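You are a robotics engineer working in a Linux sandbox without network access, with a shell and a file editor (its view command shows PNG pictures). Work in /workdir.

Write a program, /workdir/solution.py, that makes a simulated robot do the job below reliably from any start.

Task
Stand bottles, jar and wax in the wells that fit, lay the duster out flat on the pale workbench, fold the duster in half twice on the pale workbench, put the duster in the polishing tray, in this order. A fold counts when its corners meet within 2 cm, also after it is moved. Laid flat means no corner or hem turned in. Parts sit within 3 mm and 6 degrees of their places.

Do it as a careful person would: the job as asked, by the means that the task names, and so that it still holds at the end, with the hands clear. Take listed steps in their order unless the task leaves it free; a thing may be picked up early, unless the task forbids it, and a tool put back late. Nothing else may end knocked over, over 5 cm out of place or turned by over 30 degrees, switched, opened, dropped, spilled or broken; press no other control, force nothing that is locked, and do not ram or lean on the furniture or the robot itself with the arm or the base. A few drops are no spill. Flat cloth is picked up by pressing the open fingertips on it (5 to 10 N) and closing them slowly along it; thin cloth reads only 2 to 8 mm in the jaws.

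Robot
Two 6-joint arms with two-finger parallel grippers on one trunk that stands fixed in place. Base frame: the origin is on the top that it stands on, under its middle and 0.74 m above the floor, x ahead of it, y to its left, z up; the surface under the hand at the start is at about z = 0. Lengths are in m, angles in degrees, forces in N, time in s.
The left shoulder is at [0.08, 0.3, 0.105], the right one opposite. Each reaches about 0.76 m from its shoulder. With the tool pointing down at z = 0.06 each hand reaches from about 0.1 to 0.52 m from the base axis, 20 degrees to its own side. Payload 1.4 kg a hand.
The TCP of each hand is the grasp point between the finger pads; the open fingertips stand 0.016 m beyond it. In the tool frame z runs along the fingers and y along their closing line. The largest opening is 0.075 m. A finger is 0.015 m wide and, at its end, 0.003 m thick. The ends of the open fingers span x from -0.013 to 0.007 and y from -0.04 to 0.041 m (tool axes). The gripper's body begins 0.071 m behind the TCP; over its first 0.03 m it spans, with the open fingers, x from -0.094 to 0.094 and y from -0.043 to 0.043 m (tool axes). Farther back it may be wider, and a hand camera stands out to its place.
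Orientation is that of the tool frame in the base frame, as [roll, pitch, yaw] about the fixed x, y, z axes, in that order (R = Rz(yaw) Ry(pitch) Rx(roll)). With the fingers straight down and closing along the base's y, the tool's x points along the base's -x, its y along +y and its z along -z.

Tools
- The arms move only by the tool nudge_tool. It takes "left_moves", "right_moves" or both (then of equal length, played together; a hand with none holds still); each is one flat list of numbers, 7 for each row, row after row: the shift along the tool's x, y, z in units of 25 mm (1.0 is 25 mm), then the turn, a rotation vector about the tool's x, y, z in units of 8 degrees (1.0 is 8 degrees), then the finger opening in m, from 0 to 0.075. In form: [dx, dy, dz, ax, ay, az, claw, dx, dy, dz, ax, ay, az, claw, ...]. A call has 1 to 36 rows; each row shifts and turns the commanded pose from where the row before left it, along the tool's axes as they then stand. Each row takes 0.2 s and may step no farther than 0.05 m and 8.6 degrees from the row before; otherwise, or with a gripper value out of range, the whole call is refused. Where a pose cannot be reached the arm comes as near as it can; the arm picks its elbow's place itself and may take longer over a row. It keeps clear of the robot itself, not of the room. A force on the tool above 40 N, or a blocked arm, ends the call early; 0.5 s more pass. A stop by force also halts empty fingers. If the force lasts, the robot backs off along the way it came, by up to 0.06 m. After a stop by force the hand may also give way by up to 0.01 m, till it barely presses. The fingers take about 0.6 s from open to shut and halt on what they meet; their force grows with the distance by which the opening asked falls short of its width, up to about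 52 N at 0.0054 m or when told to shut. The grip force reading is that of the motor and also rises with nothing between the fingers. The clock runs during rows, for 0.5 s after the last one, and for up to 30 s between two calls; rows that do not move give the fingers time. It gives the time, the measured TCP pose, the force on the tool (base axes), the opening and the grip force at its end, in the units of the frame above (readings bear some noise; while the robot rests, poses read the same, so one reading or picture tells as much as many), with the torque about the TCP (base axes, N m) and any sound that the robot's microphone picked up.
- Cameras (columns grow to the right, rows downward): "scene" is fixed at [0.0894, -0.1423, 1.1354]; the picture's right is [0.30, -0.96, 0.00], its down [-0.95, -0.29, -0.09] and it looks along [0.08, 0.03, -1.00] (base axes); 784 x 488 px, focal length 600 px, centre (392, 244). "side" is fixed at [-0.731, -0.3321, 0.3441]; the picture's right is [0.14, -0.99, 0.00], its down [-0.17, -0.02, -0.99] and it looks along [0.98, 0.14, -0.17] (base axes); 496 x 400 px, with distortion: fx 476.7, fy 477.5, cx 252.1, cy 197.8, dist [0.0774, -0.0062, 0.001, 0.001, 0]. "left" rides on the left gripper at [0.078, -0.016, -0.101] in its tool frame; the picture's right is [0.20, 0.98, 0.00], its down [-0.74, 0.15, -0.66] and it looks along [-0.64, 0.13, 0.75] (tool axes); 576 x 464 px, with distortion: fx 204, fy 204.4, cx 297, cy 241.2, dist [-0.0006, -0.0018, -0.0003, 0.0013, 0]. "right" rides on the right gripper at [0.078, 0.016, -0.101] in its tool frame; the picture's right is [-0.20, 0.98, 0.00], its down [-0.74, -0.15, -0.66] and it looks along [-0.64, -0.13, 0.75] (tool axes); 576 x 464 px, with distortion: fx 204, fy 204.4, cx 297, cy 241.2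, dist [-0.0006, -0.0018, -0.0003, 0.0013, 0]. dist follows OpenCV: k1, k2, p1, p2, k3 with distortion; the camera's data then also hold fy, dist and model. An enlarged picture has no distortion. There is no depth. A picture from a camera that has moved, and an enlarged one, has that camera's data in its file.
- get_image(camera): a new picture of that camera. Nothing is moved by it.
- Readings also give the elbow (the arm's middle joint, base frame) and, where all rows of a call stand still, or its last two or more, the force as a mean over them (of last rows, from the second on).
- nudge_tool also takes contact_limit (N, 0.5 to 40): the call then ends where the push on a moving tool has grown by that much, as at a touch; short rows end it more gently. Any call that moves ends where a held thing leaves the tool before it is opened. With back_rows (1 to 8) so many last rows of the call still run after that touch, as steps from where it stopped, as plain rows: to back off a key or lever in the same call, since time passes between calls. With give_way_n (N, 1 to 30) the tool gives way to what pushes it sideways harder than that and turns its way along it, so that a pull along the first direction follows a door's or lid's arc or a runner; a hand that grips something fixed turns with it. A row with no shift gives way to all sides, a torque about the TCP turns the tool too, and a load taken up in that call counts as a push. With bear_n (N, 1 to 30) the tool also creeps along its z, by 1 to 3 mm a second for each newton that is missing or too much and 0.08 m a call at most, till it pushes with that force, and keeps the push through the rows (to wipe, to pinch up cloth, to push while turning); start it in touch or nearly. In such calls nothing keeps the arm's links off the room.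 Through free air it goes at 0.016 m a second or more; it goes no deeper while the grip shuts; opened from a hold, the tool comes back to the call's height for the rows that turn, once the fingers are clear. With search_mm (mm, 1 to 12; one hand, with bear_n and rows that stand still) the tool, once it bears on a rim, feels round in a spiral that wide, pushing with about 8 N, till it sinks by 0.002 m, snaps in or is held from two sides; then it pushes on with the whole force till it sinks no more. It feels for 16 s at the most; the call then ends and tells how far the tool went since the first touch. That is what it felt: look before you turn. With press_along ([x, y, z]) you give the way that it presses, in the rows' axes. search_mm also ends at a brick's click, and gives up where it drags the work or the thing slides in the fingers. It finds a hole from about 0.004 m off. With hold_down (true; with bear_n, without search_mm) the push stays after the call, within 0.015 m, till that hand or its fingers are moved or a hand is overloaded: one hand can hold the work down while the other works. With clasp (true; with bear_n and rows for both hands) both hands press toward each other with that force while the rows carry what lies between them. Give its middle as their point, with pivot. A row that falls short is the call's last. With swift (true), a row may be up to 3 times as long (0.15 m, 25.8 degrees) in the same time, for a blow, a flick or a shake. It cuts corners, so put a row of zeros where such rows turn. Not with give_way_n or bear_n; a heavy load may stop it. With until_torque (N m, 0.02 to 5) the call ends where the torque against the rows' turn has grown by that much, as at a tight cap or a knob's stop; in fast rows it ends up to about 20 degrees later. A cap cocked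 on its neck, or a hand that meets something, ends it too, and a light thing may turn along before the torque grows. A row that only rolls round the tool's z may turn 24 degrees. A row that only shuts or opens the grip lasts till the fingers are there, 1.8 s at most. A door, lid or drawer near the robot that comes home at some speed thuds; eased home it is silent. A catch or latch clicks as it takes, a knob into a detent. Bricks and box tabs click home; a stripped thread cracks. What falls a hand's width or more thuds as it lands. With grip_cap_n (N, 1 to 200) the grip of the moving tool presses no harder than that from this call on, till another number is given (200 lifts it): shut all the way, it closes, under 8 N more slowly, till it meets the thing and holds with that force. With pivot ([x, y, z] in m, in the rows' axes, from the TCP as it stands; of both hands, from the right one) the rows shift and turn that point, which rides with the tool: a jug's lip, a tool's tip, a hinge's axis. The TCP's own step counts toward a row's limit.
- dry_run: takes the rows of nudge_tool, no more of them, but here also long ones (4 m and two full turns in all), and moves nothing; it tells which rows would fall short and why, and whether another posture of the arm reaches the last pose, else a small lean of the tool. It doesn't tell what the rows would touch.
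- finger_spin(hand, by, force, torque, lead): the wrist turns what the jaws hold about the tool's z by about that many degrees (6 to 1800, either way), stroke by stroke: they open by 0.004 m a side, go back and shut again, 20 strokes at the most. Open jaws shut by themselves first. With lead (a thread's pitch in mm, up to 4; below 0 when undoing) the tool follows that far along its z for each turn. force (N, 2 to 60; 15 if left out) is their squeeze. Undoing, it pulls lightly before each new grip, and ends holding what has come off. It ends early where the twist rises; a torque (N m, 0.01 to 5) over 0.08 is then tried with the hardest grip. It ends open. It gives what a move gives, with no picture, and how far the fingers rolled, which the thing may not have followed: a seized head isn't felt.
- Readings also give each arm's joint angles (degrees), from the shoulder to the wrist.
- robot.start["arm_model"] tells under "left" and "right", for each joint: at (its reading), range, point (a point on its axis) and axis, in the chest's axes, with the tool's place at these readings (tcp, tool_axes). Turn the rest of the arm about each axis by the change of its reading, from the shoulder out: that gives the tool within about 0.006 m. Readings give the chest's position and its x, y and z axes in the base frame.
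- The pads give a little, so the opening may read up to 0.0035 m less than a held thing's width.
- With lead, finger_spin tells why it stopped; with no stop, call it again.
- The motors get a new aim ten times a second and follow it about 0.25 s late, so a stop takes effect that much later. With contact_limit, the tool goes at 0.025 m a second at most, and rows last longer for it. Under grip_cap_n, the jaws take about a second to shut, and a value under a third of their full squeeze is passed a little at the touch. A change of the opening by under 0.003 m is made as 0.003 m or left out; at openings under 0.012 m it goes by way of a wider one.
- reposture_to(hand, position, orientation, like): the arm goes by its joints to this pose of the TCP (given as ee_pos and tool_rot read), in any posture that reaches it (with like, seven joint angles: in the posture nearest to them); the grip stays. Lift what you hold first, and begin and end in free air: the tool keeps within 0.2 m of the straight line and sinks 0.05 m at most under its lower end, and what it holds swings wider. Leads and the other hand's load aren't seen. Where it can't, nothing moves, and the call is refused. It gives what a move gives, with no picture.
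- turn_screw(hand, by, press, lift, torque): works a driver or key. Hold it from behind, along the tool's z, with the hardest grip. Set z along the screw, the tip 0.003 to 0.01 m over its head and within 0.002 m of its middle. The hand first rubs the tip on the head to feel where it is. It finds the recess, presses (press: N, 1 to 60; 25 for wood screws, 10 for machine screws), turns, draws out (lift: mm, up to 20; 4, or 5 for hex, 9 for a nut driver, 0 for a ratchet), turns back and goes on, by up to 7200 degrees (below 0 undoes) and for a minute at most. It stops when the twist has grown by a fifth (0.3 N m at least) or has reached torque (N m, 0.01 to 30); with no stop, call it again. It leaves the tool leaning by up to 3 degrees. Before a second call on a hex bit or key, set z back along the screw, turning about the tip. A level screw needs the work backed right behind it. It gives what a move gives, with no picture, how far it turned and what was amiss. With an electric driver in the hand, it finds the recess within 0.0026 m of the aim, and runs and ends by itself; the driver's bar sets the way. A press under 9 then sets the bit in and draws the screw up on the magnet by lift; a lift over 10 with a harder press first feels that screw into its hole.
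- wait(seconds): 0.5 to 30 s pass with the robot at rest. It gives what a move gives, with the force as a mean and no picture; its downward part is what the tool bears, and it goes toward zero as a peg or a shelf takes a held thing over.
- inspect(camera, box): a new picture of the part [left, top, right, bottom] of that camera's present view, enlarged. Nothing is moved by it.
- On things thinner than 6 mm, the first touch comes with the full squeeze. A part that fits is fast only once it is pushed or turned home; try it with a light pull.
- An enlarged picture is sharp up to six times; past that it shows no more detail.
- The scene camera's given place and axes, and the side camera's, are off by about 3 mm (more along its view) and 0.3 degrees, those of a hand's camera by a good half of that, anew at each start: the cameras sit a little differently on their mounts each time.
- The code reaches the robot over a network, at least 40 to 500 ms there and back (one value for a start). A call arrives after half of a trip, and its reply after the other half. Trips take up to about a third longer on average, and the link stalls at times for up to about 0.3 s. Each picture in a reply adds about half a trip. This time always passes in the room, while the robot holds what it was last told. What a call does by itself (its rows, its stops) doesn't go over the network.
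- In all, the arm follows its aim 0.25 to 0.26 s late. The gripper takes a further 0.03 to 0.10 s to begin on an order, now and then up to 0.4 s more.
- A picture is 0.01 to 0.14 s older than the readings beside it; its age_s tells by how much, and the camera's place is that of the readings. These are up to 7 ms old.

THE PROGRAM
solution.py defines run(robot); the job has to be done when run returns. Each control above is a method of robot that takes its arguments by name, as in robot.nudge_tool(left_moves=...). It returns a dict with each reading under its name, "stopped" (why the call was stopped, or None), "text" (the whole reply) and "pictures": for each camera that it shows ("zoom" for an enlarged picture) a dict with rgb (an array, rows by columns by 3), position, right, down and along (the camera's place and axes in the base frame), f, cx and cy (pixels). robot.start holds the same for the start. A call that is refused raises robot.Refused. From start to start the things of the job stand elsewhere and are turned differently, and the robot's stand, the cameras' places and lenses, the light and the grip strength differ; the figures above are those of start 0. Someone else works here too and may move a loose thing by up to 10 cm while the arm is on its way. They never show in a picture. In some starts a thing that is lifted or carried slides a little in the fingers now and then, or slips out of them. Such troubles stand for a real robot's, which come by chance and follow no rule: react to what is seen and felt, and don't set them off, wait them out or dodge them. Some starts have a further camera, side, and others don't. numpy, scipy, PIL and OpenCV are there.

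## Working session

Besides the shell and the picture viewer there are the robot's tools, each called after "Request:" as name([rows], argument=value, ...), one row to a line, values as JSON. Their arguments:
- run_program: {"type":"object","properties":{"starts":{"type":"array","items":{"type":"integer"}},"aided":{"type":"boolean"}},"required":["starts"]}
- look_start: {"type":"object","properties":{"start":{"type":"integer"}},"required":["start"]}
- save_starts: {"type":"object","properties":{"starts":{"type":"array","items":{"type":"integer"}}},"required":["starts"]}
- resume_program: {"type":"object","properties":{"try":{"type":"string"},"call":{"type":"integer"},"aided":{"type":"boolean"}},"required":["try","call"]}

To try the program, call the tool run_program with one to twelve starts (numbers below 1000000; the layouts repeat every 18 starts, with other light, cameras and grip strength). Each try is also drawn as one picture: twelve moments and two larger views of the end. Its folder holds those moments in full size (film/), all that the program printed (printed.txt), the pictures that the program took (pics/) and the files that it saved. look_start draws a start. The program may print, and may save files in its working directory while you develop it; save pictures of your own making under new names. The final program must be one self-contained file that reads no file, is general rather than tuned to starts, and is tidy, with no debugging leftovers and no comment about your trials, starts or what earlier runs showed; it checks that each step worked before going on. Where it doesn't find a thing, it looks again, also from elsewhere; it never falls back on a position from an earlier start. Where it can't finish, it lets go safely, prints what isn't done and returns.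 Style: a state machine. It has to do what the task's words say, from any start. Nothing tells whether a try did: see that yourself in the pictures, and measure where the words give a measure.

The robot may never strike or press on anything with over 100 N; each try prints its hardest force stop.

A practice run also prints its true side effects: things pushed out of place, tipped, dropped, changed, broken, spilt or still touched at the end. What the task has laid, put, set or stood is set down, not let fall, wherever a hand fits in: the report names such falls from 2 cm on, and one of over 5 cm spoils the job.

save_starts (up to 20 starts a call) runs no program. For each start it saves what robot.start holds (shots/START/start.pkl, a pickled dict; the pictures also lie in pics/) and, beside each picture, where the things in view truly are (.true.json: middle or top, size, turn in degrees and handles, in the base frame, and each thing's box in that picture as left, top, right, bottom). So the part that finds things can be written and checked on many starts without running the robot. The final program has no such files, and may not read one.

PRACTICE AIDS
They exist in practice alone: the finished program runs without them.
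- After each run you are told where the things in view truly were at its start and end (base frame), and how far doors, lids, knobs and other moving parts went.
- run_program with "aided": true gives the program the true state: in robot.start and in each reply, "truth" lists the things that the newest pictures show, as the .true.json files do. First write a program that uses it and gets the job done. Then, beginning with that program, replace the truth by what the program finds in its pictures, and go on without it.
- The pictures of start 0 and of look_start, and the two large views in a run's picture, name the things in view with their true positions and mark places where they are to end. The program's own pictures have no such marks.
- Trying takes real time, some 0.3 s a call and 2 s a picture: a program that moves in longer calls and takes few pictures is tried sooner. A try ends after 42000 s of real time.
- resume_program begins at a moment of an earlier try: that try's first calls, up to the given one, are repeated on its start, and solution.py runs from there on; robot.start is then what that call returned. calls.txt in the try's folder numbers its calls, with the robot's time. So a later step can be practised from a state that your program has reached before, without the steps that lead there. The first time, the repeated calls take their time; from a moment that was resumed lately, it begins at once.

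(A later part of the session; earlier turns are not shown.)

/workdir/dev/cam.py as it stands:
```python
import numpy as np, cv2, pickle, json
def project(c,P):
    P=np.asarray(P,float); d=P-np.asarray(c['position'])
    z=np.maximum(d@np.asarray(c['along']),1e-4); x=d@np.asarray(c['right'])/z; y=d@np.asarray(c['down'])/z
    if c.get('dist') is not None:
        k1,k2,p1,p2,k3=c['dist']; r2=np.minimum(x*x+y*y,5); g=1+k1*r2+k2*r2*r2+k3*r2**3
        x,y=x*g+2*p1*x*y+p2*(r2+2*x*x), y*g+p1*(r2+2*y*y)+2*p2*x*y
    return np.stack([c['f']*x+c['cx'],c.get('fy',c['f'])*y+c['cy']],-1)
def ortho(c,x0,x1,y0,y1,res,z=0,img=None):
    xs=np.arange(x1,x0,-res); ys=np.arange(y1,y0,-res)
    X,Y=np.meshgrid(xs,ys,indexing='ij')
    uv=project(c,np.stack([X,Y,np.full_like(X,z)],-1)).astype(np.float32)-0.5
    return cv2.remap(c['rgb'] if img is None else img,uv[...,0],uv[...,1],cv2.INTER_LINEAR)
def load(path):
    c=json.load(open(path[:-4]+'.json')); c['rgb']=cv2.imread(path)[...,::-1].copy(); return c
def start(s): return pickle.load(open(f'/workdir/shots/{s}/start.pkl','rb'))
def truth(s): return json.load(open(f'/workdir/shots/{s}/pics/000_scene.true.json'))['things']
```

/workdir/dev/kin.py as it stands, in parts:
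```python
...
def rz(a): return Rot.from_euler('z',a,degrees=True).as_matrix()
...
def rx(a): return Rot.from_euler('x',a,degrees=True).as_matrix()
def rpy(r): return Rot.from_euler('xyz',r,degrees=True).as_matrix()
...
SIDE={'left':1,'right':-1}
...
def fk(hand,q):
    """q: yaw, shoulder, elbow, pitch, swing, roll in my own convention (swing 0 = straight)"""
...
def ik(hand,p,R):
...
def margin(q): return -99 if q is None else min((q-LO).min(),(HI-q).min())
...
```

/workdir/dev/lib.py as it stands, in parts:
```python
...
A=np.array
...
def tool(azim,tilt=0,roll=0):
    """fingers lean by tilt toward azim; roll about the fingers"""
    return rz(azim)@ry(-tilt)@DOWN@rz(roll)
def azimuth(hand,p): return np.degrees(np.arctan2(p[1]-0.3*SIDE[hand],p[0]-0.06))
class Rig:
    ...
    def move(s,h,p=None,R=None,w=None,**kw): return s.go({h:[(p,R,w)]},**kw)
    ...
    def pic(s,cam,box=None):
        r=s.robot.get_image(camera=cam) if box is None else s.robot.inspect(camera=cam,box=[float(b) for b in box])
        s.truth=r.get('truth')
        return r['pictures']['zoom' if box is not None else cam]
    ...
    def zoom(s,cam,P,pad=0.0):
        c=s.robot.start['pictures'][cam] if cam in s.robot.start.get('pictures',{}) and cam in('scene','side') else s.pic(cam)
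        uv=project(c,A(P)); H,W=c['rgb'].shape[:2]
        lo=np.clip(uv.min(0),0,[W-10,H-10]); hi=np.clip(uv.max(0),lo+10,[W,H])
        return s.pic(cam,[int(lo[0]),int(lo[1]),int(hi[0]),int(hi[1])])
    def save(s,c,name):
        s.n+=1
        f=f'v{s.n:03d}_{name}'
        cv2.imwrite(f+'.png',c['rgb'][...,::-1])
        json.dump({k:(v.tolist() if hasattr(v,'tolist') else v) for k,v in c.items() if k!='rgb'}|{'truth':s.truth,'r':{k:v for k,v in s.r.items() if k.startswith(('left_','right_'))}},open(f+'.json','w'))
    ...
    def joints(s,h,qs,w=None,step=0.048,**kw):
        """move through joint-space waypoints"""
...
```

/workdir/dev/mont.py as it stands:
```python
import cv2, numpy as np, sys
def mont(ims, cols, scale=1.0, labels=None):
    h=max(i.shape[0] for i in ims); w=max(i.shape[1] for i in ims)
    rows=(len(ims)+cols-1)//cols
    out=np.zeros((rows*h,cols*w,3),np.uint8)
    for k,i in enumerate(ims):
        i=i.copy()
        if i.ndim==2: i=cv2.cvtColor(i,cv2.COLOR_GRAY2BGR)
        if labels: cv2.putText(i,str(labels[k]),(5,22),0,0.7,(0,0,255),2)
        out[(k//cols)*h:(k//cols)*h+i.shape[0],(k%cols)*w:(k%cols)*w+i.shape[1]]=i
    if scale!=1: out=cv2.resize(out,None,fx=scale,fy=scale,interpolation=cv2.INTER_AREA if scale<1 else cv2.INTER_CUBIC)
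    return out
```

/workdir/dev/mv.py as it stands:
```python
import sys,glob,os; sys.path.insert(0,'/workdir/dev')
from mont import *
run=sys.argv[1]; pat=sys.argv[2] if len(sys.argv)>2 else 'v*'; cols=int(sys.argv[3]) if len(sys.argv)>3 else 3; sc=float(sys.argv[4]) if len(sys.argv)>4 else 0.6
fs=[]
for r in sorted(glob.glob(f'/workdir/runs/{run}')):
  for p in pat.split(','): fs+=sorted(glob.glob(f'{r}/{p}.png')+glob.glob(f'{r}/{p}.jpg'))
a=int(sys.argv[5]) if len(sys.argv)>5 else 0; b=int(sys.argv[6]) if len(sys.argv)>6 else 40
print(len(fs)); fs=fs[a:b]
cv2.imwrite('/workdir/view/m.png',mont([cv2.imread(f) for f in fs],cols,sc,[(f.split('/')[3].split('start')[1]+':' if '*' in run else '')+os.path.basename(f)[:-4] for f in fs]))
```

View /workdir/view/m.png

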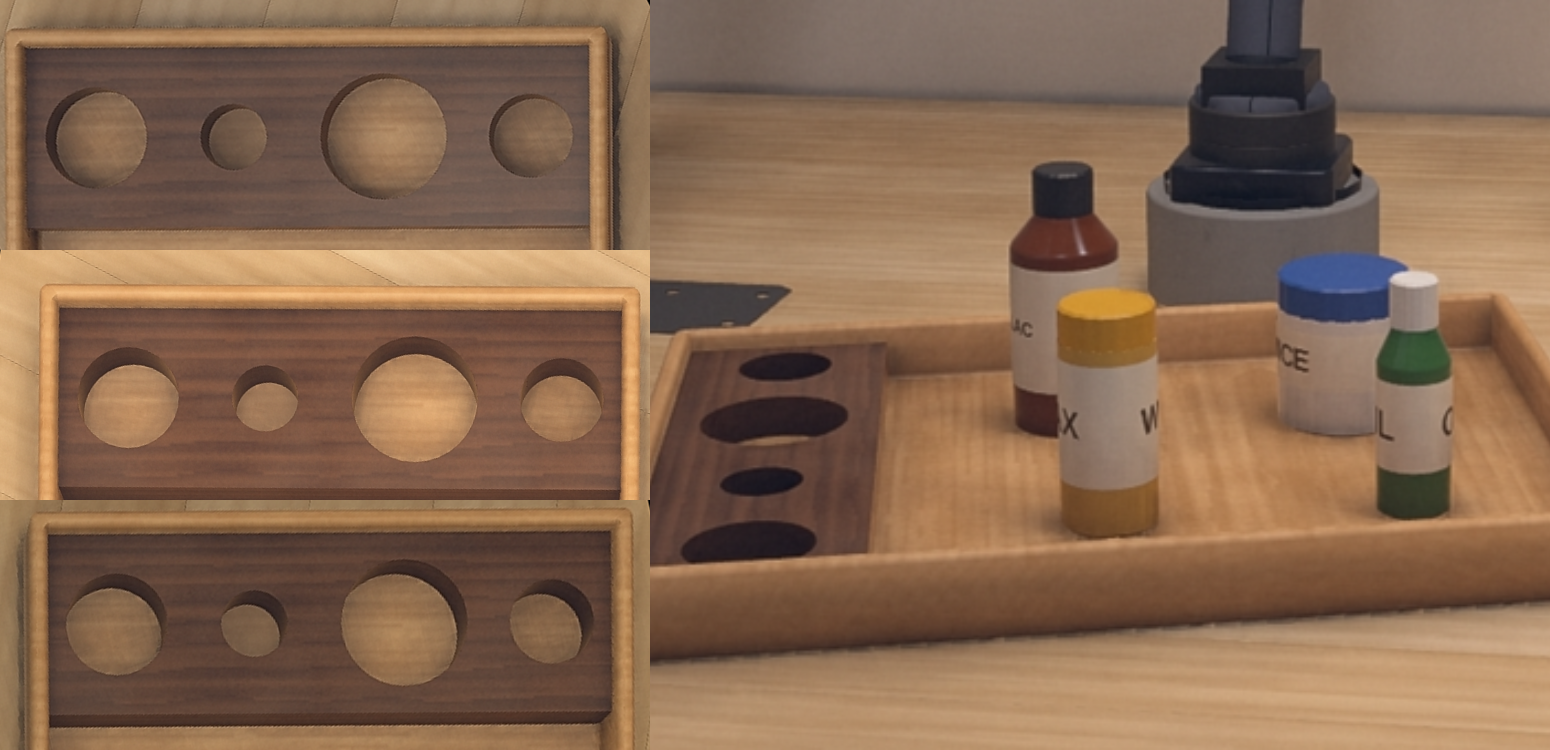

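```bash
cd /workdir; cat > solution.py <<'E'
import sys; sys.path.insert(0,'/workdir/dev')
from lib import *
def run(robot):
    g=Rig(robot); rng=np.random.default_rng(2)
    up=A([0,-35,75,60,0,0.])
    for h in SIDE: g.joints(h,[up])
    g.save(g.pic('scene'),'scene')
    t=[x for x in g.truth if x['name']=='polishing tray'][0]; c=A(t['centre']); Rt=rz(t['yaw'])
    g.save(g.zoom('scene',[c+Rt@[a*0.13,b*0.17,0] for a in(-1,1) for b in(-1,1)]),'tray')
    pts=A([c+Rt@[x,0.116,0] for x in(-0.085,-0.03,0.03,0.089)]+[c+Rt@[a*0.12,b*0.16,0] for a in(-1,1) for b in(-1,1)])
    for h in SIDE:
        n=0; sg=SIDE[h]
        g.joints(h,[ik(h,[0.3,0.2*sg,0.2],tool(-20*sg,25))])
        while n<24:
            p=A([rng.uniform(0.12,0.52),sg*rng.uniform(-0.12,0.36),rng.uniform(0.14,0.2)])
            R=tool(azimuth(h,p),rng.uniform(-15,25),rng.uniform(-110,110))@rx(rng.uniform(-15,15))
            q=ik(h,p,R)
            if margin(q)<2 or np.hypot(*p[:2])<0.22: continue
            cam={'position':p+R@[0.078,-0.016*sg,-0.101],'right':R@[0.2*sg,0.98,0],'down':R@[-0.74,0.15*sg,-0.66],'along':R@[-0.64,0.13*sg,0.75],'f':204,'cx':297,'cy':241}
            uv=project(cam,pts); vis=(uv[:,0]>10)&(uv[:,0]<566)&(uv[:,1]>10)&((uv[:,1]<215)|((abs(uv[:,0]-297)>150)&(uv[:,1]<280)))
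            if vis[:4].sum()<3 or vis[4:].sum()<2: continue
            q0=ik(h,*g.aim[h])
            if min(fk(h,q0+(q-q0)*k/10)[0][2] for k in range(11))<0.135: continue
            g.joints(h,[q]); g.move(h); g.save(g.pic(h),h); n+=1
        g.joints(h,[ik(h,[0.3,0.2*sg,0.2],tool(-20*sg,25)),up])
E
```

```text
(no output)
```

Request:
run_program(starts=[1,14,22,12], aided=true)

```text
start 1: the program ran to its end; ended at 197 s after 152 calls; force stops 0; side effects: none; picture: runs/009_start1/film.png
truly, at the start (base frame, m): polishing tray middle [0.242, -0.007, 0.014], turned -164.0 degrees; shellac bottle middle [0.193, -0.037, 0.054], turned -164.0 degrees; oil bottle middle [0.263, 0.098, 0.046], turned -164.0 degrees; pumice jar middle [0.175, 0.061, 0.034], turned -164.0 degrees; wax stick middle [0.286, 0.0, 0.044], turned -164.0 degrees; duster middle [0.223, 0.576, 0.02], its own corners [[0.174, 0.469, 0.001], [0.145, 0.593, 0.001], [0.358, 0.639, 0.002], [0.277, 0.607, 0.062]], 25% lying open; pale workbench top [0.06, 0.345, 0.0], turned -90.0 degrees; polishing tray top [0.232, 0.027, 0.006], turned -164.0 degrees
truly, at the end (base frame, m): polishing tray middle [0.242, -0.007, 0.014], turned -164.0 degrees; shellac bottle middle [0.193, -0.037, 0.054], turned -164.0 degrees; oil bottle middle [0.263, 0.098, 0.046], turned -164.0 degrees; pumice jar middle [0.175, 0.061, 0.034], turned -164.0 degrees; wax stick middle [0.286, 0.0, 0.044], turned -164.0 degrees; duster middle [0.223, 0.576, 0.02], its own corners [[0.174, 0.469, 0.001], [0.145, 0.593, 0.001], [0.358, 0.639, 0.002], [0.277, 0.607, 0.062]], 25% lying open; pale workbench top [0.06, 0.345, 0.0], turned -90.0 degrees; polishing tray top [0.232, 0.027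, 0.006], turned -164.0 degrees

start 14: the program ran to its end; ended at 199 s after 152 calls; force stops 0; side effects: none; picture: runs/009_start14/film.png
truly, at the start (base frame, m): polishing tray middle [0.325, 0.06, 0.014], turned 117.0 degrees; shellac bottle middle [0.286, 0.103, 0.054], turned 117.0 degrees; oil bottle middle [0.432, 0.059, 0.046], turned 117.0 degrees; pumice jar middle [0.38, 0.139, 0.034], turned 117.0 degrees; wax stick middle [0.34, 0.018, 0.044], turned 117.0 degrees; duster middle [0.353, 0.472, 0.019], its own corners [[0.313, 0.364, 0.001], [0.284, 0.489, 0.001], [0.496, 0.539, 0.001], [0.442, 0.469, 0.003]], 26% lying open; pale workbench top [0.21, 0.295, 0.0], turned -90.0 degrees; polishing tray top [0.357, 0.077, 0.006], turned 117.0 degrees; yellow plug middle [0.435, 0.703, 0.007], turned 90.0 degrees
truly, at the end (base frame, m): polishing tray middle [0.325, 0.06, 0.014], turned 117.0 degrees; shellac bottle middle [0.286, 0.103, 0.054], turned 117.0 degrees; oil bottle middle [0.432, 0.059, 0.046], turned 117.0 degrees; pumice jar middle [0.38, 0.139, 0.034], turned 117.0 degrees; wax stick middle [0.34, 0.018, 0.044], turned 117.0 degrees; duster middle [0.353, 0.472, 0.019], its own corners [[0.313, 0.364, 0.001], [0.284, 0.489, 0.001], [0.496, 0.539, 0.001], [0.442, 0.469, 0.003]], 26% lying open; pale workbench top [0.21, 0.295, 0.0], turned -90.0 degrees; polishing tray top [0.357, 0.077, 0.006], turned 117.0 degrees

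start 22: the program ran to its end; ended at 229 s after 152 calls; force stops 0; side effects: none; picture: runs/009_start22/film.png
truly, at the start (base frame, m): polishing tray middle [0.382, 0.024, 0.014], turned -172.0 degrees; shellac bottle middle [0.33, 0.001, 0.054], turned -172.0 degrees; oil bottle middle [0.417, 0.125, 0.046], turned -172.0 degrees; pumice jar middle [0.325, 0.101, 0.034], turned -172.0 degrees; wax stick middle [0.427, 0.025, 0.044], turned -172.0 degrees; duster middle [0.226, 0.581, 0.02], its own corners [[0.245, 0.476, 0.001], [0.156, 0.554, 0.001], [0.193, 0.681, 0.023], [0.217, 0.659, 0.017]], 20% lying open; pale workbench top [0.16, 0.345, 0.0], turned -90.0 degrees; polishing tray top [0.376, 0.059, 0.006], turned -172.0 degrees
truly, at the end (base frame, m): polishing tray middle [0.382, 0.024, 0.014], turned -172.0 degrees; shellac bottle middle [0.33, 0.001, 0.054], turned -172.0 degrees; oil bottle middle [0.417, 0.125, 0.046], turned -172.0 degrees; pumice jar middle [0.325, 0.101, 0.034], turned -172.0 degrees; wax stick middle [0.427, 0.025, 0.044], turned -172.0 degrees; duster middle [0.226, 0.581, 0.02], its own corners [[0.245, 0.476, 0.001], [0.156, 0.554, 0.001], [0.193, 0.681, 0.023], [0.217, 0.659, 0.017]], 20% lying open; pale workbench top [0.16, 0.345, 0.0], turned -90.0 degrees; polishing tray top [0.376, 0.059, 0.006], turned -172.0 degrees
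   ! 187.7 ['the right forearm leant on something, up to 50 N', 'hardest press of base, trunk or arm so far: 49 N', 'stopped in row 17 (right hand): the arm was blocked (forearm on something outside); the commanded pose is now the measured one']
   ! 188.7 ['hardest press of base, trunk or arm so far: 49 N']
   ! 193.4 ['hardest press of base, trunk or arm so far: 49 N']
   ! 194.4 ['hardest press of base, trunk or arm so far: 49 N']
   ! 196.9 ['hardest press of base, trunk or arm so far: 49 N']
   ! 197.9 ['hardest press of base, trunk or arm so far: 49 N']
   ! 201.4 ['hardest press of base, trunk or arm so far: 49 N']
   ! 202.4 ['hardest press of base, trunk or arm so far: 49 N']
   ! 207.1 ['hardest press of base, trunk or arm so far: 49 N']
   ! 208.1 ['hardest press of base, trunk or arm so far: 49 N']
   ! 210.6 ['hardest press of base, trunk or arm so far: 49 N']
   ! 211.6 ['hardest press of base, trunk or arm so far: 49 N']
   ! 213.7 ['hardest press of base, trunk or arm so far: 49 N']
   ! 214.7 ['hardest press of base, trunk or arm so far: 49 N']
   ! 217.7 ['hardest press of base, trunk or arm so far: 49 N']
   ! 218.7 ['hardest press of base, trunk or arm so far: 49 N']
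   ! 221.5 ['the right upper arm leant on something, up to 140 N', 'hardest press of base, trunk or arm so far: 108 N', 'stopped in row 8 (right hand): the arm was blocked (upper arm on something outside); the commanded pose is now the measured one']
   ! 222.5 ['the right upper arm leant on something, up to 6 N', 'hardest press of base, trunk or arm so far: 108 N']
   ! 228.6 ['hardest press of base, trunk or arm so far: 108 N']

start 12: the program ran to its end; ended at 162 s after 152 calls; force stops 0; side effects: none; picture: runs/009_start12/film.png
truly, at the start (base frame, m): polishing tray middle [0.242, -0.015, 0.014], turned 0.0 degrees; shellac bottle middle [0.297, 0.0, 0.054], turned 0.0 degrees; oil bottle middle [0.192, -0.11, 0.046], turned 0.0 degrees; pumice jar middle [0.287, -0.1, 0.034], turned 0.0 degrees; wax stick middle [0.197, -0.01, 0.044], turned 0.0 degrees; duster middle [0.27, -0.635, 0.028], its own corners [[0.221, -0.529, 0.001], [0.327, -0.607, 0.001], [0.314, -0.7, 0.039], [0.323, -0.667, 0.064]], 19% lying open; pale workbench top [0.34, -0.345, 0.0], turned 90.0 degrees; polishing tray top [0.242, -0.051, 0.006], turned 0.0 degrees
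truly, at the end (base frame, m): polishing tray middle [0.242, -0.015, 0.014], turned 0.0 degrees; shellac bottle middle [0.297, 0.0, 0.054], turned 0.0 degrees; oil bottle middle [0.192, -0.11, 0.046], turned 0.0 degrees; pumice jar middle [0.287, -0.1, 0.034], turned 0.0 degrees; wax stick middle [0.197, -0.01, 0.044], turned 0.0 degrees; duster middle [0.27, -0.635, 0.028], its own corners [[0.221, -0.529, 0.001], [0.327, -0.607, 0.001], [0.314, -0.7, 0.039], [0.323, -0.667, 0.064]], 19% lying open; pale workbench top [0.34, -0.345, 0.0], turned 90.0 degrees; polishing tray top [0.242, -0.051, 0.006], turned 0.0 degrees
```

```bash
cd /workdir
cat > dev/tray.py <<'E'
import numpy as np, cv2
from scipy.optimize import least_squares
from kin import *
from cam import project
A=np.array
G=dict(hb=0.022,hr=0.0272,wy=0.116,by=0.080,ox=0.1193,oy=0.1593,ix=0.112,iy=0.152,rin=0.0008,fl=0.006,
       x0=-0.085,x1=-0.030,x2=0.030,x3=0.089,r0=0.020,r1=0.013,r2=0.025,r3=0.0165,bo=0.0)
THINGS=[(0.055,0.015,0.02,0.101),(-0.05,-0.095,0.013,0.086),(0.045,-0.085,0.025,0.061),(-0.045,0.005,0.016,0.081)]
def edges(eye,G=G):
    """points, outward normals (toward the second side), kind (0: brightness, 1: redness), sign, visible"""
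    P=[];N=[];K=[];S=[];V=[];T=[]
    def add(p,n,k,s,v=True,tag=0):
        P.append(p);N.append(np.broadcast_to(n,p.shape));K.append(np.full(len(p),k));S.append(np.broadcast_to(s,len(p)));V.append(np.broadcast_to(v,len(p)));T.append(np.full(len(p),tag))
    def seg(a,b,n): return A(a)+(A(b)-A(a))*((np.arange(n)+0.5)/n)[:,None]
    def at(p,z): return p+(eye-p)*((z-p[:,2])/(eye[2]-p[:,2]))[:,None]
    for k in range(4):
        c=A([G[f'x{k}'],G['wy'],0]); r=G[f'r{k}']; a=np.arange(36)*np.pi/18; n=np.c_[np.cos(a),np.sin(a),0*a]
        top=c+r*n+[0,0,G['hb']]; bot=c+r*n+[0,0,G['fl']]
        d=np.linalg.norm((at(top,G['fl'])-c)[:,:2],axis=1)-r
        add(top,n,0,np.where(d<0,-1,1),abs(d)>0.003,1+k)
        d=np.linalg.norm((at(bot,G['hb'])-c)[:,:2],axis=1)-r
        add(bot,n,0,-1,d<-0.003,5+k)
    z=G['hb'] if eye[1]>G['by'] else G['fl']
    add(seg([-0.105,G['by'],z],[0.105,G['by'],z],30),[0,-1,0],0,1,tag=9)
    inside=eye[1]<G['iy']; y,z=(G['iy'],G['hb']) if inside else (G['iy']+G['rin'],G['hr'])
    add(seg([-0.105,y,z],[0.105,y,z],30),[0,1,0],0,1,tag=10)
    for s in(-1,1):
        x,z=(G['ix'],G['hb']) if s*eye[0]<G['ix'] else (G['ix']+G['rin'],G['hr'])
        add(seg([s*x,0.088,z],[s*x,0.145,z],10),[s,0,0],0,1,tag=10)
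        x,z=(G['ox'],G['hr']) if s*eye[0]<0.12 else (0.12+G['bo'],0)
        add(seg([s*x,-0.15,z],[s*x,0.15,z],36),[s,0,0],1,-1,tag=11+(z==0))
        y,z=(G['oy'],G['hr']) if s*eye[1]<0.16 else (0.16+G['bo'],0)
        add(seg([-0.11,s*y,z],[0.11,s*y,z],28),[0,s,0],1,-1,tag=11+(z==0))
    P,N,K,S,V,T=map(np.concatenate,(P,N,K,S,V,T)); V=V.copy()
    inner=(T<10)
    q=at(P,0.028); V&=~inner|((abs(q[:,0])<0.110)&(abs(q[:,1])<0.150))
    for x,y,r,h in THINGS:
        a=P[:,:2]; b=at(P,h)[:,:2]; t=np.clip((([x,y]-a)*(b-a)).sum(1)/(((b-a)**2).sum(1)+1e-12),0,1)
        V&=np.linalg.norm(a+t[:,None]*(b-a)-[x,y],axis=1)>r+0.004
    return P,N,K,S,V,T
def channels(rgb,sig):
    f=np.log(cv2.GaussianBlur(rgb.astype(np.float32),(0,0),sig)+8)
    return np.dstack([f[...,1],3*(f[...,0]-0.5*f[...,1]-0.5*f[...,2])])
def sample(img,uv):
    s=uv.shape[:-1]; uv=(uv.reshape(-1,2)-0.5).astype(np.float32); n=len(uv); w=1000; uv=np.vstack([uv,np.zeros((-n%w,2),np.float32)]).reshape(-1,w,2)
    o=cv2.remap(img,uv[...,0],uv[...,1],cv2.INTER_LINEAR,borderMode=cv2.BORDER_REPLICATE)
    return o.reshape(-1,*img.shape[2:])[:n].reshape(*s,*img.shape[2:])
def gripper_mask(rgb):
    f=cv2.GaussianBlur(rgb.astype(np.float32),(0,0),1.5)
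    m=((f.max(2)-f.min(2))<0.22*f.max(2)+3)&(f.max(2)<110); m[:190]=False
    return cv2.dilate(m.astype(np.uint8),np.ones((9,9),np.uint8))
def moved(c,x,pivot):
    R=Rot.from_rotvec(x[3:],degrees=True).as_matrix()
    return dict(c,position=pivot+R@(A(c['position'])-pivot)+x[:3]/1000,right=R@c['right'],down=R@c['down'],along=R@c['along'])
def to_frame(c,x,y,yaw):
    R=rz(-yaw)
    return dict(c,position=R@(A(c['position'])-[x,y,0]),right=R@c['right'],down=R@c['down'],along=R@c['along'])
def image_edges(c,mask,G=G):
    P,N,K,S,V,T=edges(A(c['position']),G); uv=project(c,P)
    t=project(c,P+1e-4*np.cross(N,[0,0,1]))-uv; n=np.c_[t[:,1],-t[:,0]]; n/=np.linalg.norm(n,axis=1)[:,None]+1e-12
    n*=np.sign(((project(c,P+1e-4*N)-uv)*n).sum(1))[:,None]
    H,W=mask.shape; V=V&(uv[:,0]>3)&(uv[:,0]<W-3)&(uv[:,1]>3)&(uv[:,1]<H-3)
    V&=sample(mask,uv)==0
    return P,uv,n,K,S,V,T
def match(c,ch,mask,reach,G=G):
    P,uv,n,K,S,V,T=image_edges(c,mask,G); idx=np.nonzero(V)[0]
    P,uv,n,K,S=P[V],uv[V],n[V],K[V],S[V]
    s=np.arange(-reach-1,reach+1.01,0.5)
    prof=sample(ch,uv[:,None]+s[None,:,None]*n[:,None])[np.arange(len(P)),:,K]
    g=(prof[:,2:]-prof[:,:-2])*S[:,None]; s=s[1:-1]
    k=np.clip((g*np.exp(-0.5*(s/reach)**2)).argmax(1),1,len(s)-2); i=np.arange(len(P))
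    a,b,d=g[i,k-1],g[i,k],g[i,k+1]; ok=(b>=a)&(b>=d)&(b>0.02)
    off=s[k]+0.5*0.5*(a-d)/np.minimum(a-2*b+d,-1e-9)
    return dict(P=P[ok],uv=(uv+off[:,None]*n)[ok],n=n[ok],w=np.minimum(b[ok]/0.08,1)*np.where(K[ok]==1,0.5,1),idx=idx[ok],T=T[idx[ok]],total=len(P))
def refine(c,x,pivot,mask,sig=(10,10,10,5,5,5),reaches=(8,5,3,2),G=G):
    for reach in reaches:
        ch=channels(c['rgb'],max(0.9,reach/4)); m=match(moved(c,x,pivot),ch,mask,reach,G)
        if len(m['P'])<20: return x,0,m
        f=lambda x: np.r_[((project(moved(c,x,pivot),m['P'])-m['uv'])*m['n']).sum(1)*m['w'],0.3*x/sig]
        r=least_squares(f,x,loss='cauchy',f_scale=max(0.4,reach/5)); x=r.x
    e=((project(moved(c,x,pivot),m['P'])-m['uv'])*m['n']).sum(1); m['e']=e; m['J']=r.jac
    return x,(abs(e)<0.8).sum()/m['total'],m
def coarse(c,pivot,mask,span=7.5,step=1.5,keep=4):
    ch=channels(c['rgb'],2.5); P,uv,n,K,S,V,T=image_edges(c,mask); P,n,K,S=P[V],n[V],K[V],S[V]
    g=np.arange(-span,span+0.1,step); xs=A([[0,0,0,a,b,d] for a in g for b in g for d in g],float)
    uv=A([project(moved(c,x,pivot),P) for x in xs]); i=np.arange(len(P))
    d=(sample(ch,uv+3*n)-sample(ch,uv-3*n))[:,i,K]*S*(sample(mask,uv)==0)
    sc=np.clip(d,-0.3,0.3).mean(1); out=[]
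    for k in np.argsort(-sc):
        if all(np.abs(xs[k]-o).max()>2 for o in out): out.append(xs[k])
        if len(out)==keep: break
    return out
def fit_scene(c,pose,reaches=(20,10,5,3,2),G=G):
    mask=np.zeros(c['rgb'].shape[:2],np.uint8); pose=A(pose,float)
    for reach in reaches:
        ch=channels(c['rgb'],max(0.9,reach/5)); m=match(to_frame(c,*pose),ch,mask,reach,G)
        f=lambda x: ((project(to_frame(c,*x),m['P'])-m['uv'])*m['n']).sum(1)*m['w']
        pose=least_squares(f,pose,loss='cauchy',f_scale=max(0.5,reach/5),x_scale=[1e-3,1e-3,0.5]).x
    m['e']=f(pose)/m['w']
    return pose,(abs(m['e'])<1).sum()/m['total'],m
E
cat > dev/cal1.py <<'E'
import sys,glob,pickle; sys.path.insert(0,'/workdir/dev')
from mont import *; from cam import *; from tray import *
out={}; ims=[]
for s in (1,14,22,12):
    c=load(f'runs/009_start{s}/v002_tray.png'); t=[x for x in c['truth'] if x['name']=='polishing tray'][0]
    pose,q,m=fit_scene(c,[*t['centre'][:2],t['yaw']]); print(s,pose.round(4),t['centre'],t['yaw'],round(q,2),np.median(abs(m['e'])))
    for h in SIDE:
        rows=[]
        for f in sorted(glob.glob(f'runs/009_start{s}/v*{h}.png')):
            c=load(f); ct=to_frame(c,*pose); piv=rz(-pose[2])@(A(c['r'][h+'_ee_pos'])-[*pose[:2],0]); mask=gripper_mask(c['rgb'])
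            x,q,m=max((refine(ct,x0,piv,mask) for x0 in coarse(ct,piv,mask)),key=lambda r:r[1])
            Rt=rz(pose[2]); Rr=rpy(c['r'][h+'_tool_rot'])
            rows.append(dict(f=f,x=x,q=q,m=m,dp=Rt@x[:3],dr=Rt@x[3:],p=A(c['r'][h+'_ee_pos']),R=Rr,pose=pose,piv=piv,cam={k:v for k,v in ct.items() if k not in('rgb','truth')}))
            if s==1 and len(rows)<13: print(h,ik(h,rows[-1]['p'],Rr).round(0),'dp',(Rt@x[:3]).round(1),'dr tool',(Rr.T@Rt@x[3:]).round(1),'q %.2f'%q,m['total'],'%.2f'%np.median(abs(m.get('e',[9]))))
            if len(rows)==3:
                im=cv2.resize(c['rgb'][:300,:,::-1],None,fx=1.3,fy=1.3); P,uv,n,K,S,V,T=image_edges(moved(ct,x,piv),mask)
                for u in uv[V]: im[int(u[1]*1.3):int(u[1]*1.3)+2,int(u[0]*1.3):int(u[0]*1.3)+2]=(255,255,0)
                ims.append(im)
        out[s,h]=rows; print(s,h,np.round([r['q'] for r in rows],2))
pickle.dump(out,open('dev/cal1.pkl','wb')); cv2.imwrite('view/m.png',mont(ims[:6],2))
E
time python3 dev/cal1.py
```

```text
1 [ 2.478000e-01 -4.700000e-03 -1.638144e+02] [0.242, -0.007, 0.014] -164.0 0.65 0.31741684488192207
left [-13. -36. 116.  80.  -7.  18.] dp [24.   7.6  0.8] dr tool [ 3.5 -1.   0.3] q 0.47 137 0.22
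left [-14. -43. 127.  78.  15.   1.] dp [2.3 5.  6. ] dr tool [ 1.3 -2.5 -0.4] q 0.71 181 0.20
left [-58.  31.  58.  81.   3. -54.] dp [-1.  -2.5  2. ] dr tool [ 1.5  0.5 -1.2] q 0.69 241 0.32
left [-11. -42. 119.  77.  23. -26.] dp [ 0.4  2.8 11.2] dr tool [ 1.9 -1.6  0.1] q 0.59 203 0.28
left [-65.  16.  79.  53. -15.  39.] dp [-6.6 -0.3  3.9] dr tool [-0.5 -0.2 -1.4] q 0.69 298 0.35
left [-21.  -1.  89.  78.   7. -10.] dp [-1.9  0.2  6.4] dr tool [ 1.2 -2.1 -1.4] q 0.62 237 0.16
left [-29. -19. 107.  81.   4. -11.] dp [2.1 1.  6.5] dr tool [ 1.4 -1.6 -1.2] q 0.61 200 0.20
left [-35.   3.  99.  55.  12. -20.] dp [0.3 0.3 3.3] dr tool [ 1.7 -1.3 -0.8] q 0.60 242 0.18
left [-37.   3.  97.  63.  15.   7.] dp [2.2 3.6 1. ] dr tool [ 1.4 -2.2 -0.9] q 0.58 160 0.25
left [-23.  -3.  98.  70.  10.  -8.] dp [-1.9  0.9  6.3] dr tool [ 1.1 -2.  -1.3] q 0.55 239 0.19
left [-60.  32.  57.  77.   2. 101.] dp [ 0.7 -3.4  1.9] dr tool [-0.1 -0.3 -1.2] q 0.79 236 0.20
left [-76.  26.  65.  66.  -9.  22.] dp [-3.4  2.6 -1.5] dr tool [ 1.  -1.7 -1.4] q 0.64 296 0.28
1 left [0.47 0.71 0.69 0.59 0.69 0.62 0.62 0.6  0.58 0.55 0.79 0.64 0.62 0.61
 0.61 0.61 0.57 0.66 0.71 0.61 0.65 0.67 0.75 0.74]
right [ 32. -24. 119.  61.   6. -42.] dp [ 2.9 -1.7  5.2] dr tool [1.6 1.4 2.3] q 0.57 244 0.20
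right [ 22. -37. 126.  66.  -1.  10.] dp [3.6 0.1 3.1] dr tool [ 1.7 -0.3  1.8] q 0.58 258 0.16
right [ 86. -39. 118.  76.  19. -40.] dp [7.7 1.1 8.2] dr tool [0.3 1.5 1.1] q 0.53 358 0.24
right [ 49.  -7. 105.  65.   2. -68.] dp [ 3.8 -2.4  2.4] dr tool [1.5 1.6 2.2] q 0.55 331 0.24
right [ 43. -31. 119.  70. -15.  -3.] dp [3.5 0.8 4.1] dr tool [2.6 0.7 1.6] q 0.61 246 0.15
right [ 36.  -8.  96.  78.  -4. -19.] dp [2.8 0.3 1.9] dr tool [2.1 0.1 2. ] q 0.61 315 0.35
right [ 62. -37. 127.  73.   5. -61.] dp [ 6.2 -1.8  2.8] dr tool [1.1 1.4 1.9] q 0.53 329 0.24
right [44. 25. 61. 82. -2. 75.] dp [2.1 6.4 0.1] dr tool [ 0.8 -3.2  1. ] q 0.56 232 0.40
right [ 23.   7.  88.  77.   3. 102.] dp [ 6.  -1.7 -0.8] dr tool [-0.4 -0.6  2. ] q 0.64 266 0.25
right [56. 13. 76. 79. -1. 44.] dp [9.1 3.2 2.4] dr tool [ 1.5 -0.8  2.3] q 0.58 292 0.39
right [ 40.  14.  84.  74. -11.  -5.] dp [2.8 1.1 0.9] dr tool [ 2.9 -0.6  1.7] q 0.59 192 0.21
right [52. 15. 74. 79.  2. 22.] dp [5.2 2.2 2.7] dr tool [ 1.7 -0.6  1.9] q 0.58 261 0.17
1 right [0.57 0.58 0.53 0.55 0.61 0.61 0.53 0.56 0.64 0.58 0.59 0.58 0.62 0.54
 0.62 0.55 0.65 0.58 0.56 0.52 0.71 0.61 0.62 0.71]
14 [3.283000e-01 6.750000e-02 1.167155e+02] [0.325, 0.06, 0.014] 117.0 0.6 0.3577692253216076
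14 left [0.57 0.53 0.61 0.57 0.55 0.5  0.56 0.53 0.58 0.51 0.55 0.57 0.57 0.62
 0.62 0.59 0.51 0.58 0.56 0.67 0.54 0.62 0.58 0.67]
14 right [0.5  0.55 0.53 0.52 0.62 0.49 0.54 0.49 0.53 0.6  0.53 0.51 0.53 0.57
 0.51 0.67 0.6  0.56 0.48 0.5  0.56 0.59 0.56 0.47]
22 [ 3.802000e-01  1.940000e-02 -1.715038e+02] [0.382, 0.024, 0.014] -172.0 0.58 0.4900961783450607
22 left [0.74 0.68 0.69 0.65 0.63 0.73 0.58 0.62 0.63 0.56 0.6  0.54 0.56 0.61
 0.66 0.59 0.72 0.59 0.71 0.71 0.57 0.74 0.62 0.62]
22 right [0.46 0.52 0.45 0.54 0.46 0.59 0.5  0.52 0.5  0.5  0.56 0.64 0.66 0.46
 0.49 0.55 0.45 0.56 0.63 0.51 0.44 0.53 0.55 0.54]
12 [ 0.2421 -0.0116  0.2569] [0.242, -0.015, 0.014] 0.0 0.55 0.2800626615178048
12 left [0.55 0.66 0.53 0.59 0.63 0.62 0.59 0.74 0.75 0.59 0.63 0.63 0.63 0.64
 0.54 0.62 0.65 0.69 0.64 0.59 0.53 0.65 0.62 0.68]
12 right [0.53 0.62 0.58 0.62 0.61 0.72 0.55 0.56 0.53 0.6  0.6  0.57 0.63 0.63
 0.55 0.67 0.52 0.65 0.6  0.59 0.6  0.55 0.57 0.63]
real	0m51.944s
user	0m51.187s
sys	0m1.292s
```

View /workdir/view/m.png

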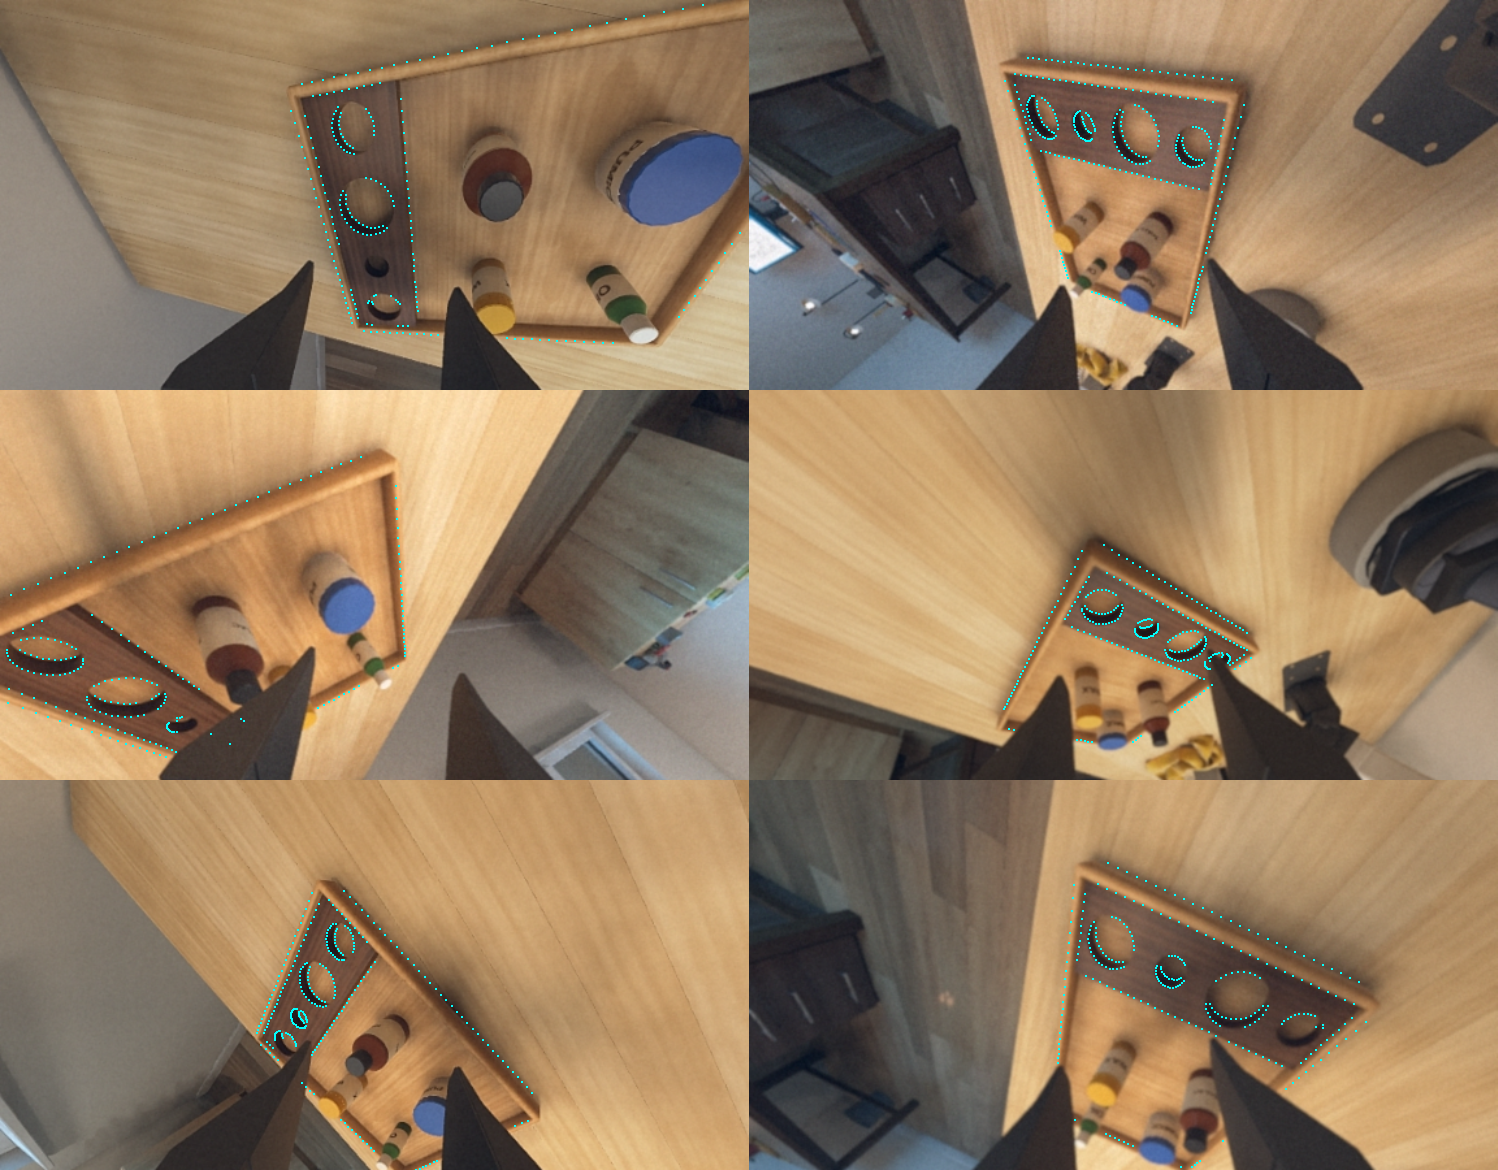

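```bash
cd /workdir; python3 - <<'E'
s=open('dev/tray.py').read()
s=s.replace("z=G['hb'] if eye[1]>G['by'] else G['fl']\n    add(seg([-0.105,G['by'],z],[0.105,G['by'],z],30),[0,-1,0],0,1,tag=9)","y,z=(G['by'],G['hb']) if eye[1]>0.08 else (G['by2'],G['fl'])\n    add(seg([-0.105,y,z],[0.105,y,z],30),[0,-1,0],0,1,tag=9)")
s=s.replace("bo=0.0)","bo=0.0,by2=0.08,hr2=0.0272,zb=0.0)")
s=s.replace("(G['ox'],G['hr']) if s*eye[0]<0.12 else (0.12+G['bo'],0)","(G['ox'],G['hr2']) if s*eye[0]<0.12 else (0.12+G['bo'],G['zb'])").replace("(G['oy'],G['hr']) if s*eye[1]<0.16 else (0.16+G['bo'],0)","(G['ox']+0.04,G['hr2']) if s*eye[1]<0.16 else (0.16+G['bo'],G['zb'])").replace("11+(z==0)","11+(z<0.015)")
s=s.replace("inside=eye[1]<G['iy']","inside=eye[1]<0.152").replace("s*eye[0]<G['ix']","s*eye[0]<0.112")
open('dev/tray.py','w').write(s)
E
cat > dev/ba.py <<'E'
import sys,glob,pickle; sys.path.insert(0,'/workdir/dev')
from mont import *; from cam import *; from tray import *
import tray
D=pickle.load(open('dev/cal1.pkl','rb')); rows=[r for k in D for r in D[k]]
for r in rows:
    r['c']=dict(r['cam'],rgb=cv2.imread(r['f'])[...,::-1].copy()); r['mask']=gripper_mask(r['c']['rgb'])
keys=['hb','hr','wy','by','by2','ox','hr2','rin','x0','x1','x2','x3','r0','r1','r2','r3','bo','zb','fl','iy']
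for it,reach in enumerate((6,5,4,3,3,2,2)):
    H=0;b=0;st={}
    for r in rows:
        ch=channels(r['c']['rgb'],1.0); cm=moved(r['c'],r['x'],r['piv']); m=match(cm,ch,r['mask'],reach)
        def res(x,G):
            P=edges(A(cm['position']),G)[0][m['idx']]
            return ((project(moved(r['c'],x,r['piv']),P)-m['uv'])*m['n']).sum(1)
        e=res(r['x'],G); w=m['w']/np.sqrt(1+(e/max(0.5,reach/3))**2)
        Jx=np.stack([(res(r['x']+1e-2*v,G)-e)/1e-2 for v in np.eye(6)],1)*w[:,None]
        Jg=np.stack([(res(r['x'],dict(G,**{k:G[k]+1e-5}))-e)/1e-2 for k in keys],1)*w[:,None]
        Hx=np.linalg.inv(Jx.T@Jx+np.diag([.001]*3+[.004]*3)); B=Jx.T@Jg; ew=e*w
        H=H+Jg.T@Jg-B.T@Hx@B; b=b+Jg.T@ew-B.T@Hx@Jx.T@ew; r['lin']=(Hx,B,Jx.T@ew)
        for t in set(m['T']): st.setdefault(t,[]).extend(e[m['T']==t])
    H=H+np.eye(len(keys))*1; H[keys.index('fl'),keys.index('fl')]+=1e6
    dg=-np.linalg.solve(H,b)
    for r in rows: Hx,B,g=r['lin']; r['x']=r['x']-Hx@(g+B@dg)
    for k,d in zip(keys,dg): G[k]+=d/1000
print({k:round(float(G[k]),4) for k in keys}); print({int(t):(len(v),round(float(np.median(v)),2),round(float(np.median(np.abs(v))),2)) for t,v in st.items()})
for r in rows: del r['c'],r['mask']; Rt=rz(r['pose'][2]); r['dp']=Rt@r['x'][:3]; r['dr']=Rt@r['x'][3:]
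pickle.dump((D,G),open('dev/cal2.pkl','wb'))
E
time python3 dev/ba.py
```

```text
{'hb': 0.0188, 'hr': 0.0252, 'wy': 0.1157, 'by': 0.0801, 'by2': 0.0799, 'ox': 0.1195, 'hr2': 0.0221, 'rin': 0.0, 'x0': -0.084, 'x1': -0.0296, 'x2': 0.0297, 'x3': 0.0881, 'r0': 0.0196, 'r1': 0.0127, 'r2': 0.0246, 'r3': 0.0162, 'bo': -0.0024, 'zb': 0.0001, 'fl': 0.006, 'iy': 0.1515}
{1: (3119, 0.0, 0.15), 3: (3484, -0.0, 0.13), 9: (3798, -0.0, 0.1), 10: (5345, 0.0, 0.1), 11: (6432, -0.0, 0.23), 12: (2984, 0.01, 0.18), 4: (2728, -0.0, 0.16), 8: (1145, 0.01, 0.14), 5: (1201, -0.02, 0.14), 7: (1575, 0.02, 0.17), 2: (2859, -0.01, 0.17), 6: (1002, -0.03, 0.16)}
real	0m46.094s
user	0m44.852s
sys	0m1.400s
```

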